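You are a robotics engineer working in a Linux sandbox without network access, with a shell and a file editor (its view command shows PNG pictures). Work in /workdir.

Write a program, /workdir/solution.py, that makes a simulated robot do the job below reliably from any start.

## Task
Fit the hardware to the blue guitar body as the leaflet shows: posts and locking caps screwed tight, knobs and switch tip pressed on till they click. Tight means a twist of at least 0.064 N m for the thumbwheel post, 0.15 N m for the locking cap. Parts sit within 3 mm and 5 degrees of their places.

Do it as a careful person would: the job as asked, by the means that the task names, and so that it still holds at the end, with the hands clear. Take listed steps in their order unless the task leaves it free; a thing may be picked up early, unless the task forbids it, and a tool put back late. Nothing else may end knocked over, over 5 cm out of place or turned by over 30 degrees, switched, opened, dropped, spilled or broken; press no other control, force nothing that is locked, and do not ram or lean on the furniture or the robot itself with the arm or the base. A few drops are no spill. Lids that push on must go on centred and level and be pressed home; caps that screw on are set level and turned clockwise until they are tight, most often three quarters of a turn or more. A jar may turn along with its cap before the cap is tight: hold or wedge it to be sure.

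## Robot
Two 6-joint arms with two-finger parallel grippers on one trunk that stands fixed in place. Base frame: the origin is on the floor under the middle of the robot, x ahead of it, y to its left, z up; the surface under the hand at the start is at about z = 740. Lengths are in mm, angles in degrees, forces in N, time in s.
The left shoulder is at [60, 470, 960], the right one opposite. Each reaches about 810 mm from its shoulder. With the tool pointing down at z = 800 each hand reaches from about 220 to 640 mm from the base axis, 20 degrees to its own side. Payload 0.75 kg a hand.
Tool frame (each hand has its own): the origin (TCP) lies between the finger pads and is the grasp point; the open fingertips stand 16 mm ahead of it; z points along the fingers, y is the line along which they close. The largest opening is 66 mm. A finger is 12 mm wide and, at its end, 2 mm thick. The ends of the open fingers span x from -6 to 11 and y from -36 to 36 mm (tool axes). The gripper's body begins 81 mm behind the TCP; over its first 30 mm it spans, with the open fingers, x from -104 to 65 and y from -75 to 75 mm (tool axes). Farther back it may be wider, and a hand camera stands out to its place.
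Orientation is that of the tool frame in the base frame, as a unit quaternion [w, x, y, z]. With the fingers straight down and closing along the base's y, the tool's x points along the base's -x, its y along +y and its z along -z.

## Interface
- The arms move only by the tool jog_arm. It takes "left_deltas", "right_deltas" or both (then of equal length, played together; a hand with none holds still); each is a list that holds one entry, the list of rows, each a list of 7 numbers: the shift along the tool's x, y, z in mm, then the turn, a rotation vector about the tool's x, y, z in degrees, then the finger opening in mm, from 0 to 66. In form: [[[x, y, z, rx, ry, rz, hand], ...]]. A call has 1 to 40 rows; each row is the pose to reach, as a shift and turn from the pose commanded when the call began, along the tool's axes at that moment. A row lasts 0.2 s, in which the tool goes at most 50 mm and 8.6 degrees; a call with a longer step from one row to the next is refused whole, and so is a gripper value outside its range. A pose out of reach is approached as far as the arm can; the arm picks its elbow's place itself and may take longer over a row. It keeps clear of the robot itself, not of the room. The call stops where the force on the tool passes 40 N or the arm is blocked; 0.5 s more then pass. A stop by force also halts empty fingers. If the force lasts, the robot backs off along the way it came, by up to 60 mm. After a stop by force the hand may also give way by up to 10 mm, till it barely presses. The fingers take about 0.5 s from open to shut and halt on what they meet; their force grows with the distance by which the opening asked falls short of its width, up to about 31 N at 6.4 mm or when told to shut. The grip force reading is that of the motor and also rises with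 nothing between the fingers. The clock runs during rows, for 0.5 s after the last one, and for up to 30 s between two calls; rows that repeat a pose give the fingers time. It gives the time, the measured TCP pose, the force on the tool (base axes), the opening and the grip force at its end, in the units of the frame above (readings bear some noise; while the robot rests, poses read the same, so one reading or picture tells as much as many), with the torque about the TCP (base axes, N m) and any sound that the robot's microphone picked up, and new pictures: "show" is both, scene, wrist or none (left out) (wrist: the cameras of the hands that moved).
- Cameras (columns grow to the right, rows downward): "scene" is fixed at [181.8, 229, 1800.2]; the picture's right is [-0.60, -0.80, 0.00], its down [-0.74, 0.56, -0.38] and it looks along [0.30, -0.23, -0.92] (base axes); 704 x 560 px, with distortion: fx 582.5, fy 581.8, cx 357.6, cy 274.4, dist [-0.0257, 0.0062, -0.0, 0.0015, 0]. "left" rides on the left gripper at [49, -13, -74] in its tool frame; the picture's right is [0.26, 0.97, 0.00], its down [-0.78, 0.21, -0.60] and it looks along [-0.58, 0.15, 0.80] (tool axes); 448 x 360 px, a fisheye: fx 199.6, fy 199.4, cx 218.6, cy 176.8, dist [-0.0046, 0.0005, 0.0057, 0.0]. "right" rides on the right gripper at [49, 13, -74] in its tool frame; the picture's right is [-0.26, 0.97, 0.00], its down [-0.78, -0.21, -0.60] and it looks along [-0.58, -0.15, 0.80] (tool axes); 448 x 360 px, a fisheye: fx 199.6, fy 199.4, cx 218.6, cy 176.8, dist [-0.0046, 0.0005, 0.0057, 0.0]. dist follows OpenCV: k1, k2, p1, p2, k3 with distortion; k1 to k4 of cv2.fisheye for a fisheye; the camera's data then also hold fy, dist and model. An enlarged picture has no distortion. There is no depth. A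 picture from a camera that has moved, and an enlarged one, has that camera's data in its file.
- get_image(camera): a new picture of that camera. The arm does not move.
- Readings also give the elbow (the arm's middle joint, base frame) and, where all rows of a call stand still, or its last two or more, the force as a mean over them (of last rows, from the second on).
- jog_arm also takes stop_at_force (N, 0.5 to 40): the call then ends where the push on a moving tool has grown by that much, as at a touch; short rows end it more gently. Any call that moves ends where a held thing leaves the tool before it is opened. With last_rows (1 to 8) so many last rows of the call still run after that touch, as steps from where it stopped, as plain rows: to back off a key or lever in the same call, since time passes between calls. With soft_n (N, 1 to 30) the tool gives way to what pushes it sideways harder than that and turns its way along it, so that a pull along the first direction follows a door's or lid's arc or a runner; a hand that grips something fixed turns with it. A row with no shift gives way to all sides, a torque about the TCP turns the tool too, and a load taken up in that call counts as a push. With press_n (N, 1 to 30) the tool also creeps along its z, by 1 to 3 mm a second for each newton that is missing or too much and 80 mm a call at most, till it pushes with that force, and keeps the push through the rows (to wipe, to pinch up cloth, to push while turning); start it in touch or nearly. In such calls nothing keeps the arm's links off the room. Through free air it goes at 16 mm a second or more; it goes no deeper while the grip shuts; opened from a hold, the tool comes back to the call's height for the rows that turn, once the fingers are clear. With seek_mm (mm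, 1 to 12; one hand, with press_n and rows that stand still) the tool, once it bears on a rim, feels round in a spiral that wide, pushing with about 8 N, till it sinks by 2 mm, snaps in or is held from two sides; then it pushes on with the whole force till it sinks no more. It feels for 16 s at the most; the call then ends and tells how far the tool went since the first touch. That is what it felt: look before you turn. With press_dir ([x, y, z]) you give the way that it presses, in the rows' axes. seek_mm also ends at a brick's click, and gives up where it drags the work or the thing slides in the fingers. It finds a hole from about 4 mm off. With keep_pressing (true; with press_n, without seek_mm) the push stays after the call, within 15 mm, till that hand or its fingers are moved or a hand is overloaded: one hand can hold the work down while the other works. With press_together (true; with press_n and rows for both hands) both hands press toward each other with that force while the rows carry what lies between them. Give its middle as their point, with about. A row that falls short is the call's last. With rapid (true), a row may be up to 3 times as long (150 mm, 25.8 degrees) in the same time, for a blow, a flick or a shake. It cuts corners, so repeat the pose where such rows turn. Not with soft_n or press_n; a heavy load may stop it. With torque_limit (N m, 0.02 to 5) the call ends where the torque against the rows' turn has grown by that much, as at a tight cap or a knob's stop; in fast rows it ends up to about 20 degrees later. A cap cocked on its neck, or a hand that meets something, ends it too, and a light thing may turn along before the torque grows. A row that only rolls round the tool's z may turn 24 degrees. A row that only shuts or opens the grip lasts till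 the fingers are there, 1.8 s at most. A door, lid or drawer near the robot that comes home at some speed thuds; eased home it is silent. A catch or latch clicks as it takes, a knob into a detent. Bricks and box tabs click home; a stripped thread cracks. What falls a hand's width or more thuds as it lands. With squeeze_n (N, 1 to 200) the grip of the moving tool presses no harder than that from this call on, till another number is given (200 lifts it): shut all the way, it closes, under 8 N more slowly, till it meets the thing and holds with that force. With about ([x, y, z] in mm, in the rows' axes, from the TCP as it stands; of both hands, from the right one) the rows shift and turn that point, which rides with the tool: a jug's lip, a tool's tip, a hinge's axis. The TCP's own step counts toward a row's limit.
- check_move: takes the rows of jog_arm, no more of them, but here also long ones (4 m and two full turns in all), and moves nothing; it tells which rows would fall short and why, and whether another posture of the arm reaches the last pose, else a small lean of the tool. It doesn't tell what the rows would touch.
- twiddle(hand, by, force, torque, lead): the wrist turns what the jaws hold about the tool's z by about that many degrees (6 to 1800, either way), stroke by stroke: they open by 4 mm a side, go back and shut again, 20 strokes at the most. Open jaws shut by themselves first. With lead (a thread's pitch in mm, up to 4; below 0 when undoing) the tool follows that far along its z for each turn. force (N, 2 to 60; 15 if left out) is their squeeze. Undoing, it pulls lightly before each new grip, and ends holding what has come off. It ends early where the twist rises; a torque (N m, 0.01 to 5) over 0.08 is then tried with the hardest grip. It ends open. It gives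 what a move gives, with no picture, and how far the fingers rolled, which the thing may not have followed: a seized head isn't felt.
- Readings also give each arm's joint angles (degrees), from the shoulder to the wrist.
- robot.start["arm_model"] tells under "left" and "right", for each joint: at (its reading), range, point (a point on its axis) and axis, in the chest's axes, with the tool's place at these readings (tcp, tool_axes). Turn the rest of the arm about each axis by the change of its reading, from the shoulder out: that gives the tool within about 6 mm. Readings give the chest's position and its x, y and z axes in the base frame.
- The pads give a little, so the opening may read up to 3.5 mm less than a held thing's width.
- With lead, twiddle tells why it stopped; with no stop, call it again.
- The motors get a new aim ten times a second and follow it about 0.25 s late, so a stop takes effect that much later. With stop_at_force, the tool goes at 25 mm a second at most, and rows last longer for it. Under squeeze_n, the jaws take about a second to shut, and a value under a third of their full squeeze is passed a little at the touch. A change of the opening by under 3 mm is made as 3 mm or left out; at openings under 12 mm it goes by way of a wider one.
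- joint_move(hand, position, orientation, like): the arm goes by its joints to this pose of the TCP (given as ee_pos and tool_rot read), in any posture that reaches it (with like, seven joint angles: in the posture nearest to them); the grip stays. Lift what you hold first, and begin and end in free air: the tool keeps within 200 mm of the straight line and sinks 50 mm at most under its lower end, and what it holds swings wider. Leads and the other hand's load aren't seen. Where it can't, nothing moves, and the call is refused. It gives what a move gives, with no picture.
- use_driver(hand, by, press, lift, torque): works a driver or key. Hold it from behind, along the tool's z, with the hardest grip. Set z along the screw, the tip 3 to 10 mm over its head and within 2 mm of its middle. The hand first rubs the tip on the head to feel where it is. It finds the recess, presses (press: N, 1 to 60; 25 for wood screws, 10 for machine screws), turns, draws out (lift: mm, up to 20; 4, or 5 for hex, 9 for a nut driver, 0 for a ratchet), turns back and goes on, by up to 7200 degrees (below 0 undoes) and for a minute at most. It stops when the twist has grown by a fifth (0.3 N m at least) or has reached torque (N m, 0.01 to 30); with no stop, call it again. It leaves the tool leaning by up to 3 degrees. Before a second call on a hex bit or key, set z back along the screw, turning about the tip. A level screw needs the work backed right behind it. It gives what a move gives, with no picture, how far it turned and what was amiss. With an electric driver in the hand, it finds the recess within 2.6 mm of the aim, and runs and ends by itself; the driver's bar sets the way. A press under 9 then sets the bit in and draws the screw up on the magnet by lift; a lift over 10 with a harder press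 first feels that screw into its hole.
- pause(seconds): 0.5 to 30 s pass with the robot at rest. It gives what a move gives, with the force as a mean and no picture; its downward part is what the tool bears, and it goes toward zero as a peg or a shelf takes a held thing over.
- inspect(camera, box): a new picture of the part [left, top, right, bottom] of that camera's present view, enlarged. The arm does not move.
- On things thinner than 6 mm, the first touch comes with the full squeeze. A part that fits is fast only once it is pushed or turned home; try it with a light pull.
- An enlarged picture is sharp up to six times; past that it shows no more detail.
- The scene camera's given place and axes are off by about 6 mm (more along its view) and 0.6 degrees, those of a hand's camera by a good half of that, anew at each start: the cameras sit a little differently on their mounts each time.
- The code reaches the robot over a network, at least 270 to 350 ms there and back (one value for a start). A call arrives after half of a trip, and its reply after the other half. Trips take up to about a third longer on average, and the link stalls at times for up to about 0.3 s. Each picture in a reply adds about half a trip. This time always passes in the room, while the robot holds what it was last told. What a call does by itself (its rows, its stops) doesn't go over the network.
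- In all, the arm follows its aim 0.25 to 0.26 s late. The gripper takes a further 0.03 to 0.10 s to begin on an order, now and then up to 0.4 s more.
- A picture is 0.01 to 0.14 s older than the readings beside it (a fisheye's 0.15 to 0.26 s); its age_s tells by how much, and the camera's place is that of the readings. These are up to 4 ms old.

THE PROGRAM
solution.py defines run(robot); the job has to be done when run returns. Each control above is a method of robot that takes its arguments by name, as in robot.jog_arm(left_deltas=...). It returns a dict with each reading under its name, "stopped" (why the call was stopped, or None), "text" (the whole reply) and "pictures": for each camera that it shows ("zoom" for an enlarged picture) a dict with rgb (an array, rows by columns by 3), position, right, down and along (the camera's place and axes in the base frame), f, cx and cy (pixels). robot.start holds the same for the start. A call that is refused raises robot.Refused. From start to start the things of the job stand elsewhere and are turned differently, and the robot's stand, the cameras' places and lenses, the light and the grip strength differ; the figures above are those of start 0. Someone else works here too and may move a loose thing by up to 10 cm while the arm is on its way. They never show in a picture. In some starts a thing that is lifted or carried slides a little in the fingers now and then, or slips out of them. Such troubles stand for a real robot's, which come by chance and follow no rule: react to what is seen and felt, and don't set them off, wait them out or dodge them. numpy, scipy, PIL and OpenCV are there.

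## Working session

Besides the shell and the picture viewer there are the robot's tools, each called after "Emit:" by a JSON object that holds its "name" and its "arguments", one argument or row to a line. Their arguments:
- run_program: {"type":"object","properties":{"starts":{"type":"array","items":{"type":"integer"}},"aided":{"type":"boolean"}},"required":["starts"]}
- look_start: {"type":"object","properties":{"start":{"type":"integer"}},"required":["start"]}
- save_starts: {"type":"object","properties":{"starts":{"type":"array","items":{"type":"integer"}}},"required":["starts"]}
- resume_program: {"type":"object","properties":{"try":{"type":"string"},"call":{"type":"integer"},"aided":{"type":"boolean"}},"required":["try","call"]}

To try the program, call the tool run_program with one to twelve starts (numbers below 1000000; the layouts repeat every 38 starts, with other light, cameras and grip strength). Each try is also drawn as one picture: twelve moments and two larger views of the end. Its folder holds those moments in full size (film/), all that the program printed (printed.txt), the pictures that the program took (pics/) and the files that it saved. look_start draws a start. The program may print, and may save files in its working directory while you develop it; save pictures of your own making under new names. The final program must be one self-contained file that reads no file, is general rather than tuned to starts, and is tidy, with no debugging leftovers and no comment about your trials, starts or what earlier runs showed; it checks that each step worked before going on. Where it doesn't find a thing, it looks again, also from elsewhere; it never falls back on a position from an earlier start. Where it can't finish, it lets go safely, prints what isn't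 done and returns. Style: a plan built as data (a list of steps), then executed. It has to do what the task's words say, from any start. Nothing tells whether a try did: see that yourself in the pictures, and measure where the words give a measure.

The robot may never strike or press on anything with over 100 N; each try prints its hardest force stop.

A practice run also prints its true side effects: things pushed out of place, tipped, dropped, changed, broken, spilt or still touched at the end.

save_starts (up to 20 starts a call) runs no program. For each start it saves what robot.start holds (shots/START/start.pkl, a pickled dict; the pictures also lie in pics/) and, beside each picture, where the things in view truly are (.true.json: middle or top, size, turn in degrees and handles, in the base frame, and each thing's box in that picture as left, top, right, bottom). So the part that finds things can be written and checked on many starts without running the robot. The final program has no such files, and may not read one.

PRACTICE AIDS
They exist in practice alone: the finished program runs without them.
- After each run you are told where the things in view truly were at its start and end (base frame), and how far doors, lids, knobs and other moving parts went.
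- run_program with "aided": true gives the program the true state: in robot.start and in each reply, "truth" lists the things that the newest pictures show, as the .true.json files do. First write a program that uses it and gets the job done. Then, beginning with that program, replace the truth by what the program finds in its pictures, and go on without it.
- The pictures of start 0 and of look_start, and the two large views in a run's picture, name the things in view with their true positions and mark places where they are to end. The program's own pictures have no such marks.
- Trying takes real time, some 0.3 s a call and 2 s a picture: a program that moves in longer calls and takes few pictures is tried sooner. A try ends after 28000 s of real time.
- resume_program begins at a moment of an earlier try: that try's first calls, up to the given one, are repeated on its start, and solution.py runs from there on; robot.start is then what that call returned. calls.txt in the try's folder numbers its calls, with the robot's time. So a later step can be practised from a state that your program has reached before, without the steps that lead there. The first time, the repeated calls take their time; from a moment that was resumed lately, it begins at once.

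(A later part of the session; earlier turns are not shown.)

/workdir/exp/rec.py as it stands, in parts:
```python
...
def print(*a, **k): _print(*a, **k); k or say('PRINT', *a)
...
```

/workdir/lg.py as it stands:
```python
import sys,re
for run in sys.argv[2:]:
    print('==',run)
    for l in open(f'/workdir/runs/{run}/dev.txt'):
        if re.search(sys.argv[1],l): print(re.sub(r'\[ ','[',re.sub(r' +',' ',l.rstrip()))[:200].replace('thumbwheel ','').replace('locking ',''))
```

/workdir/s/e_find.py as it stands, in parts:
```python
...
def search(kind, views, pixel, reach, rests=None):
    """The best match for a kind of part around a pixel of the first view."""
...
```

View /workdir/start0/pics/000_scene.png

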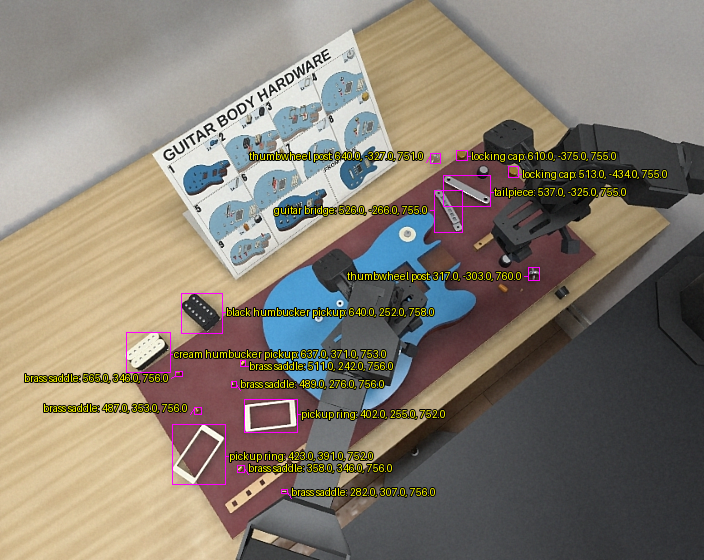

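```bash
cd /workdir && python3 lg.py 'examine|STEP|FAILED|PRINT|push|SOUND|inserted|lowered|press ' 011_start6 011_start7 | cut -c1-170 | head -90
```

```text
== 011_start6
[54 147] STEP switch tip at (78, -144)
[79 196] lowered 11.4 [77.92 -143.68 11.68] F [-2.1, -0.3, 1.2]
[79 196] inserted [0.17 -0.01 -3.3 -0.42 0.27 0.26] z 11.7
[128 277] lowered 11.4 [76.97 -144.37 13.52] F [-4.3, -3.2, 1.2]
[142 297] lowered 11.4 [77.1 -143.93 11.97] F [-4.4, -2.8, 0.4]
[142 297] inserted [-0.79 -0.36 -3.01 -1.04 1.09 -0.17] z 12.0
[143 300] press right lean 8
[146 304] examine switch tip at (78, -144) [0.06 0.1 14.37 1.37 -3.45 -0.04] sc 0.80 seen 59 TRUE []
[150 313] push 13 [0.02 0.06 0.4 -0.12 -0.13 -0.02] [76.64 -144.11 28.66] F [0.25, -0.18, 16.22] False
[151 316] push 18 [0.03 0.09 0.39 -0.19 -0.09 0.1 ] [76.53 -144.32 28.35] F [-0.55, -0.17, 20.24] False
[152 318] push 23 [-0.04 0.13 0.42 -0.11 -0.09 0.07] [76.42 -144.77 27.87] F [0.5, 0.24, 23.95] False
[153 320] push 28 [-0.04 0.16 0.39 -0.11 -0.03 0.08] [76.26 -144.79 27.68] F [-2.5, -0.82, 26.98] False
[154 322] push 32 [-0.05 0.23 0.36 -0.11 -0.15 0.07] [76.69 -144.78 27.17] F [4.61, 1.21, 34.19] False
[155 324] push 0.0 [-0.05 0.26 0.1 -0.04 0.08 0.07] [76.99 -144.46 28.18] F None False
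[159 327] examine switch tip at (78, -144) [-0.49 -0.23 10.96 1.35 -1.87 -0.06] sc 0.79 seen 58 TRUE []
[163 336] push 13 [-0.02 -0.05 0.36 -0.01 -0.21 0. ] [76.56 -144.43 27.53] F [5.58, 1.53, 16.79] False
[164 338] push 18 [0.02 -0.08 0.47 -0.2 -0.33 0.03] [76.58 -144.7 27.23] F [3.21, 1.43, 21.56] False
[165 341] push 23 [-0.01 0.09 0.18 -0.11 -0.02 0.02] [76.44 -144.67 27.05] F [4.95, 1.65, 25.51] False
[166 343] push 28 [-0.02 0.09 0.2 -0.11 -0.01 0.01] [76.35 -144.86 26.86] F [1.03, 0.59, 28.49] False
[167 345] push 32 [-0.02 0.12 0.2 -0.11 -0.03 0.01] [76.34 -144.87 26.57] F [1.97, 0.46, 33.96] False
[168 346] push 0.0 [0. 0.01 0.23 -0.11 0.09 0.02] [75.95 -144.67 27.57] F None False
[172 350] examine switch tip at (78, -144) [-0.52 -0.2 10.77 1.35 -1.93 0.12] sc 0.79 seen 58 TRUE []
[175 358] push 13 [-0.01 0.43 -0.08 -0.07 0.32 -0.01] [75.14 -144.89 24.9 ] F [1.41, 0.09, 13.62] False
[176 360] SOUND heard: snap
[176 360] push 18 [0.03 0.37 0.45 -0.14 -0.09 -0. ] [74.24 -145.11 22.71] F [0.93, 0.49, 16.47] True
[177 361] push 0.0 [0.05 0.35 0.37 -0.17 0.2 -0.04] [73.57 -145.14 23.25] F None True
[178 363] STEP post at (43, 44)
[204 415] lowered -5.6 [43.19 43.62 -5.44] F [2.1, 0.9, 1.3]
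[204 415] inserted [0.36 -0.48 -6.17 0.41 -0.5 -0.32] z -5.4
[208 419] examine post at (43, 44) [0.07 -0.14 -5.74 0.41 0.29 0.45] sc 0.52 seen 208 TRUE [([585.0, -112.0, 800.0], 0, -88.0)]
[313 742] examine post at (43, 44) [-0.22 -0.1 -9.04 0.05 0.45 0.54] sc 0.53 seen 208 TRUE [([585.0, -112.0, 797.0], 0, 164.0)]
== 011_start7
[55 142] STEP switch tip at (78, -144)
[65 164] PRINT switch tip at (78, -144): the fingers did not get hold of it; looking again
[105 238] lowered 10.4 [78.49 -144.37 12.1 ] F [-1.4, -0.6, 2.9]
[114 251] lowered 10.4 [78.53 -144.35 12.46] F [-4.0, -2.3, 4.9]
[121 261] lowered 10.4 [78.43 -144.62 12.56] F [-1.3, -1.7, 4.1]
[135 282] lowered 10.4 [77.93 -145.07 11.21] F [-0.7, -0.1, 1.5]
[135 282] inserted [-0.13 -0.48 -2.83 0.36 0.41 -0.74] z 11.2
[190 366] lowered 10.4 [77.83 -144.83 10.44] F [1.1, 0.3, 0.8]
[190 366] inserted [-0.24 -0.24 -3.61 0.25 0.97 -0.16] z 10.4
[191 369] press right lean -12
[194 373] examine switch tip at (78, -144) [-0.22 -0.12 14.43 0.94 -1.95 -0.02] sc 0.10 seen 55 TRUE []
[201 386] push 13 [0.06 1.43 1.1 -0.45 0.19 -0. ] [69.97 -150.86 8.86] F [-1.71, -0.75, 2.6] False
[202 388] push 0.0 [0.07 1.5 0.29 -0.01 0.27 0.01] [72.21 -147.7 12.69] F None False
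[206 392] examine switch tip at (78, -144) [0.3 -0.19 15.84 1.41 -0.66 0.01] sc 0.16 seen 57 TRUE []
[210 401] push 13 [0.02 1.16 1.93 -0.38 0. 0.02] [67.08 -153.56 6.81] F [0.76, 0.4, 1.51] False
[211 402] push 0.0 [0.01 1.26 0.58 -0.01 0.35 -0.01] [71.04 -149.83 13.24] F None False
[215 406] examine switch tip at (78, -144) [0.19 -0.57 13.96 2.02 -1.47 0.04] sc 0.18 seen 54 TRUE []
[220 417] push 13 [-0.02 1.42 1.66 -0.4 0.38 -0.01] [65.88 -154.02 6.07] F [-2.83, -1.33, 1.02] False
[221 419] push 0.0 [-0.01 1.42 1.4 -0.04 0.08 -0.02] [67.38 -151.64 7.69] F None False
[222 421] STEP knob at (-92, 18)
[241 457] lowered 4.4 [-91.4 18.06 5.45] F [-1.5, -0.7, -0.3]
[241 457] inserted [0.19 0.57 -9.61 0.17 0.15 -0.03] z 5.4
[242 460] press right lean -12
[245 462] examine knob at (-92, 18) [-0.07 0.13 4.37 0.56 0.7 -0.12] sc 0.57 seen 239 TRUE []
[248 469] SOUND heard: snap
[248 469] push 13 [-0.1 -0.18 0.65 0.12 -0.49 0.01] [-90.75 16.46 20.5 ] F [1.65, 2.54, 14.93] True
[249 471] push 0.0 [-0.1 0. 0.15 0.15 0.34 -0.01] [-91.63 15.96 21.04] F None True
[253 474] examine knob at (-92, 18) [-0.15 0.02 2.7 0.67 0.06 -0.01] sc 0.58 seen 235 TRUE []
[253 474] STEP knob at (-108, 72)
[274 518] lowered 4.0 [-107.54 72.02 4.49] F [0.9, 3.1, 3.8]
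[274 518] inserted [0.61 0.55 -10.21 0. -0.11 -0.13] z 4.5
[275 521] press left lean -2
[279 533] examine knob at (-108, 72) [0.11 0.23 3.87 0.9 0.07 -0.26] sc 0.62 seen 242 TRUE []
[286 547] SOUND heard: snap
[286 547] push 13 [0.06 0.2 -0.08 -0.16 0.01 -0.01] [-106.83 71.2 19.5 ] F [1.04, -0.34, 15.77] True
[287 549] push 0.0 [0.05 0.23 -0.18 -0.15 0.12 -0.08] [-106.85 71.12 19.71] F None True
[291 553] examine knob at (-108, 72) [0.04 -0.07 2.89 1.05 0.21 0.25] sc 0.62 seen 238 TRUE []
[291 553] STEP knob at (-92, 128)
[309 593] lowered 4.2 [-90.94 129.26 13.08] F [-4.1, -7.6, 7.9]
[317 605] lowered 4.2 [-91.14 127.6 5.86] F [-6.3, -7.9, 7.3]
[317 605] inserted [0.43 -0.1 -9.08 0.65 -0.17 0.1 ] z 5.9
[318 608] press left lean -2
[322 618] examine knob at (-92, 128) [-0.09 -0.2 3.66 0.69 0.29 0.23] sc 0.66 seen 238 TRUE []
[326 627] SOUND heard: snap
[326 627] push 13 [0.07 0.15 0.03 -0.31 -0.2 0.17] [-90.11 127.04 19.6 ] F [-1.94, 1.7, 17.5] True
[327 628] push 0.0 [0.07 0.18 -0.09 -0.31 -0.01 0.17] [-90.16 127.06 19.92] F None True
[331 632] examine knob at (-92, 128) [-0.15 -0.13 2.95 0.95 0.12 -0.34] sc 0.63 seen 239 TRUE []
```

```bash
cd /workdir && grep -n "\.level" s/*.py; cat runs/011_start*/dev.txt runs/009_start*/dev.txt runs/010_start*/dev.txt | python3 -c "
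import sys,re,collections
k=None;D=collections.defaultdict(list)
for l in sys.stdin:
    m=re.search(r'STEP (.*?) at',l)
    if m:k=m.group(1)
    m=re.search(r'\] +(measure_on|measure|mate|body) .*sc (\d\.\d+)',l)
    if m:D[k,m.group(1)].append(float(m.group(2)))
import numpy as np
for k in sorted(D):print(k,len(D[k]),np.percentile(D[k],[0,10,50,100]).round(2))
"; python3 lg.py 'TURN|stroke' 011_start5 | cut -c1-150 | head -50
```

```text
('black pickup', 'body') 2 [0.77 0.78 0.84 0.91]
('black pickup', 'mate') 1 [0.92 0.92 0.92 0.92]
('black pickup', 'measure') 4 [0.54 0.55 0.62 0.75]
('bridge', 'body') 10 [0.69 0.74 0.76 0.83]
('bridge', 'mate') 5 [0.07 0.27 0.65 0.73]
('bridge', 'measure') 10 [0.61 0.61 0.72 0.79]
('cream pickup', 'measure') 3 [0.59 0.59 0.6  0.61]
('knob', 'body') 26 [0.52 0.6  0.72 0.91]
('knob', 'mate') 11 [0.   0.   0.58 0.97]
('knob', 'measure') 26 [0.49 0.52 0.62 0.67]
('knob', 'measure_on') 2 [0.5  0.51 0.53 0.57]
('locking cap', 'body') 12 [0.1  0.18 0.69 0.93]
('locking cap', 'mate') 8 [0.   0.   0.59 0.99]
('locking cap', 'measure') 19 [0.56 0.59 0.68 0.79]
('locking cap', 'measure_on') 4 [0.54 0.58 0.7  0.76]
('pickup ring', 'body') 2 [0.82 0.82 0.84 0.86]
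('pickup ring', 'mate') 1 [0.66 0.66 0.66 0.66]
('pickup ring', 'measure') 7 [0.9  0.91 0.95 0.99]
('saddle', 'body') 23 [0.69 0.7  0.77 0.96]
('saddle', 'mate') 65 [0.17 0.22 0.68 0.93]
('saddle', 'measure') 32 [0.78 0.81 0.86 0.96]
('saddle', 'measure_on') 78 [0.65 0.72 0.8  0.91]
('switch tip', 'body') 35 [0.65 0.67 0.81 0.97]
('switch tip', 'mate') 137 [0.   0.65 0.78 0.99]
('switch tip', 'measure') 29 [0.6  0.73 0.86 0.96]
('switch tip', 'measure_on') 167 [0.27 0.81 0.88 0.97]
('tailpiece', 'body') 8 [0.54 0.54 0.82 0.95]
('tailpiece', 'mate') 46 [0.   0.   0.   0.85]
('tailpiece', 'measure') 20 [0.58 0.68 0.71 0.76]
('tailpiece', 'measure_on') 41 [0.35 0.39 0.44 0.72]
('thumbwheel post', 'body') 19 [0.51 0.61 0.69 0.89]
('thumbwheel post', 'mate') 24 [0.  0.  0.5 1. ]
('thumbwheel post', 'measure') 36 [0.19 0.3  0.48 0.7 ]
('thumbwheel post', 'measure_on') 13 [0.33 0.41 0.64 0.7 ]
== 011_start5
[132 308] stroke left 130 lean 20 tips [43.89 92.06 19.56]
[135 326] TURN 0 +130 lim 0.03 sq 200 ok T [-0.09, 0.06, -0.01] w 18.7 23.3
[138 342] TURN 130 +130 lim 0.05 sq 200 ok T [-0.2, -0.14, 0.08] w 18.7 24.0
[142 359] TURN 259 +130 lim 0.08 sq 200 ok T [-0.11, 0.05, -0.02] w 18.7 24.4
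[144 370] TURN 389 +130 lim 0.11 sq 200 ok T [0.11, 0.0, -0.04] w 18.7 24.0
[147 384] TURN 519 +130 lim 0.15 sq 200 ok T [-0.02, 0.18, -0.06] w 18.7 24.1
[149 397] TURN 649 +130 lim 0.11 sq 200 ok T [0.01, 0.07, 0.02] w 18.7 24.4
[153 413] TURN 779 +130 lim 0.08 sq 200 ok T [-0.15, -0.07, 0.07] w 18.7 24.1
[159 432] TURN 908 +129 lim 0.15 sq 200 ok T [0.03, 0.15, -0.02] w 18.7 24.1
[162 446] TURN 1038 +130 lim 0.20 sq 200 ok T [0.07, 0.09, 0.0] w 18.7 23.6
[165 459] TURN 1168 +129 lim 0.15 sq 200 ok T [0.18, 0.1, -0.04] w 18.7 23.5
[167 471] TURN 1297 +130 lim 0.11 sq 200 ok T [-0.19, -0.1, 0.05] w 18.7 23.7
[171 480] TURN 1427 +11 lim 0.08 sq 200 STOP T [0.11, 0.13, 0.08] w 18.7 23.9 [([535.0, 86.0, 814.0], 0, -163.0)]
[175 487] TURN 1438 +19 lim 0.15 sq 200 STOP T [0.11, 0.13, 0.1] w 18.7 23.8 [([535.0, 86.0, 814.0], 0, -171.0)]
[178 498] TURN 1456 +129 lim 0.20 sq 200 ok T [-0.08, -0.14, 0.12] w 18.7 23.9 [([535.0, 86.0, 814.0], 0, -174.0)]
[183 509] TURN 1586 +1 lim 0.12 sq 200 STOP T [0.15, 0.1, 0.14] w 18.7 23.8 [([535.0, 86.0, 814.0], 0, -174.0)]
[187 519] TURN 1586 +39 lim 0.16 sq 200 ok T [-0.17, -0.12, -0.02] w 18.7 24.0 [([536.0, 86.0, 814.0], 0, -174.0)]
[194 534] TURN 1586 +39 lim 0.20 sq 200 ok T [0.02, -0.13, 0.05] w 18.7 23.7 [([536.0, 86.0, 814.0], 0, -175.0)]
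[199 547] TURN 1586 +40 lim 0.24 sq 200 ok T [-0.05, -0.01, 0.02] w 18.7 23.7 [([536.0, 86.0, 814.0], 0, -175.0)]
[203 557] TURN 1586 +39 lim 0.28 sq 200 ok T [-0.18, 0.03, 0.02] w 18.7 24.5 [([536.0, 86.0, 814.0], 0, -176.0)]
[207 567] TURN 1586 +40 lim 0.34 sq 200 ok T [-0.07, 0.01, 0.01] w 18.7 23.5 [([536.0, 85.0, 814.0], 0, -176.0)]
[211 576] TURN 1586 +40 lim 0.42 sq 200 ok T [-0.08, -0.01, 0.05] w 18.7 24.0 [([536.0, 85.0, 814.0], 0, -176.0)]
[214 583] TURN 1586 +39 lim 0.55 sq 200 ok T [0.14, 0.07, 0.11] w 18.7 23.9 [([536.0, 86.0, 814.0], 0, -176.0)]
```

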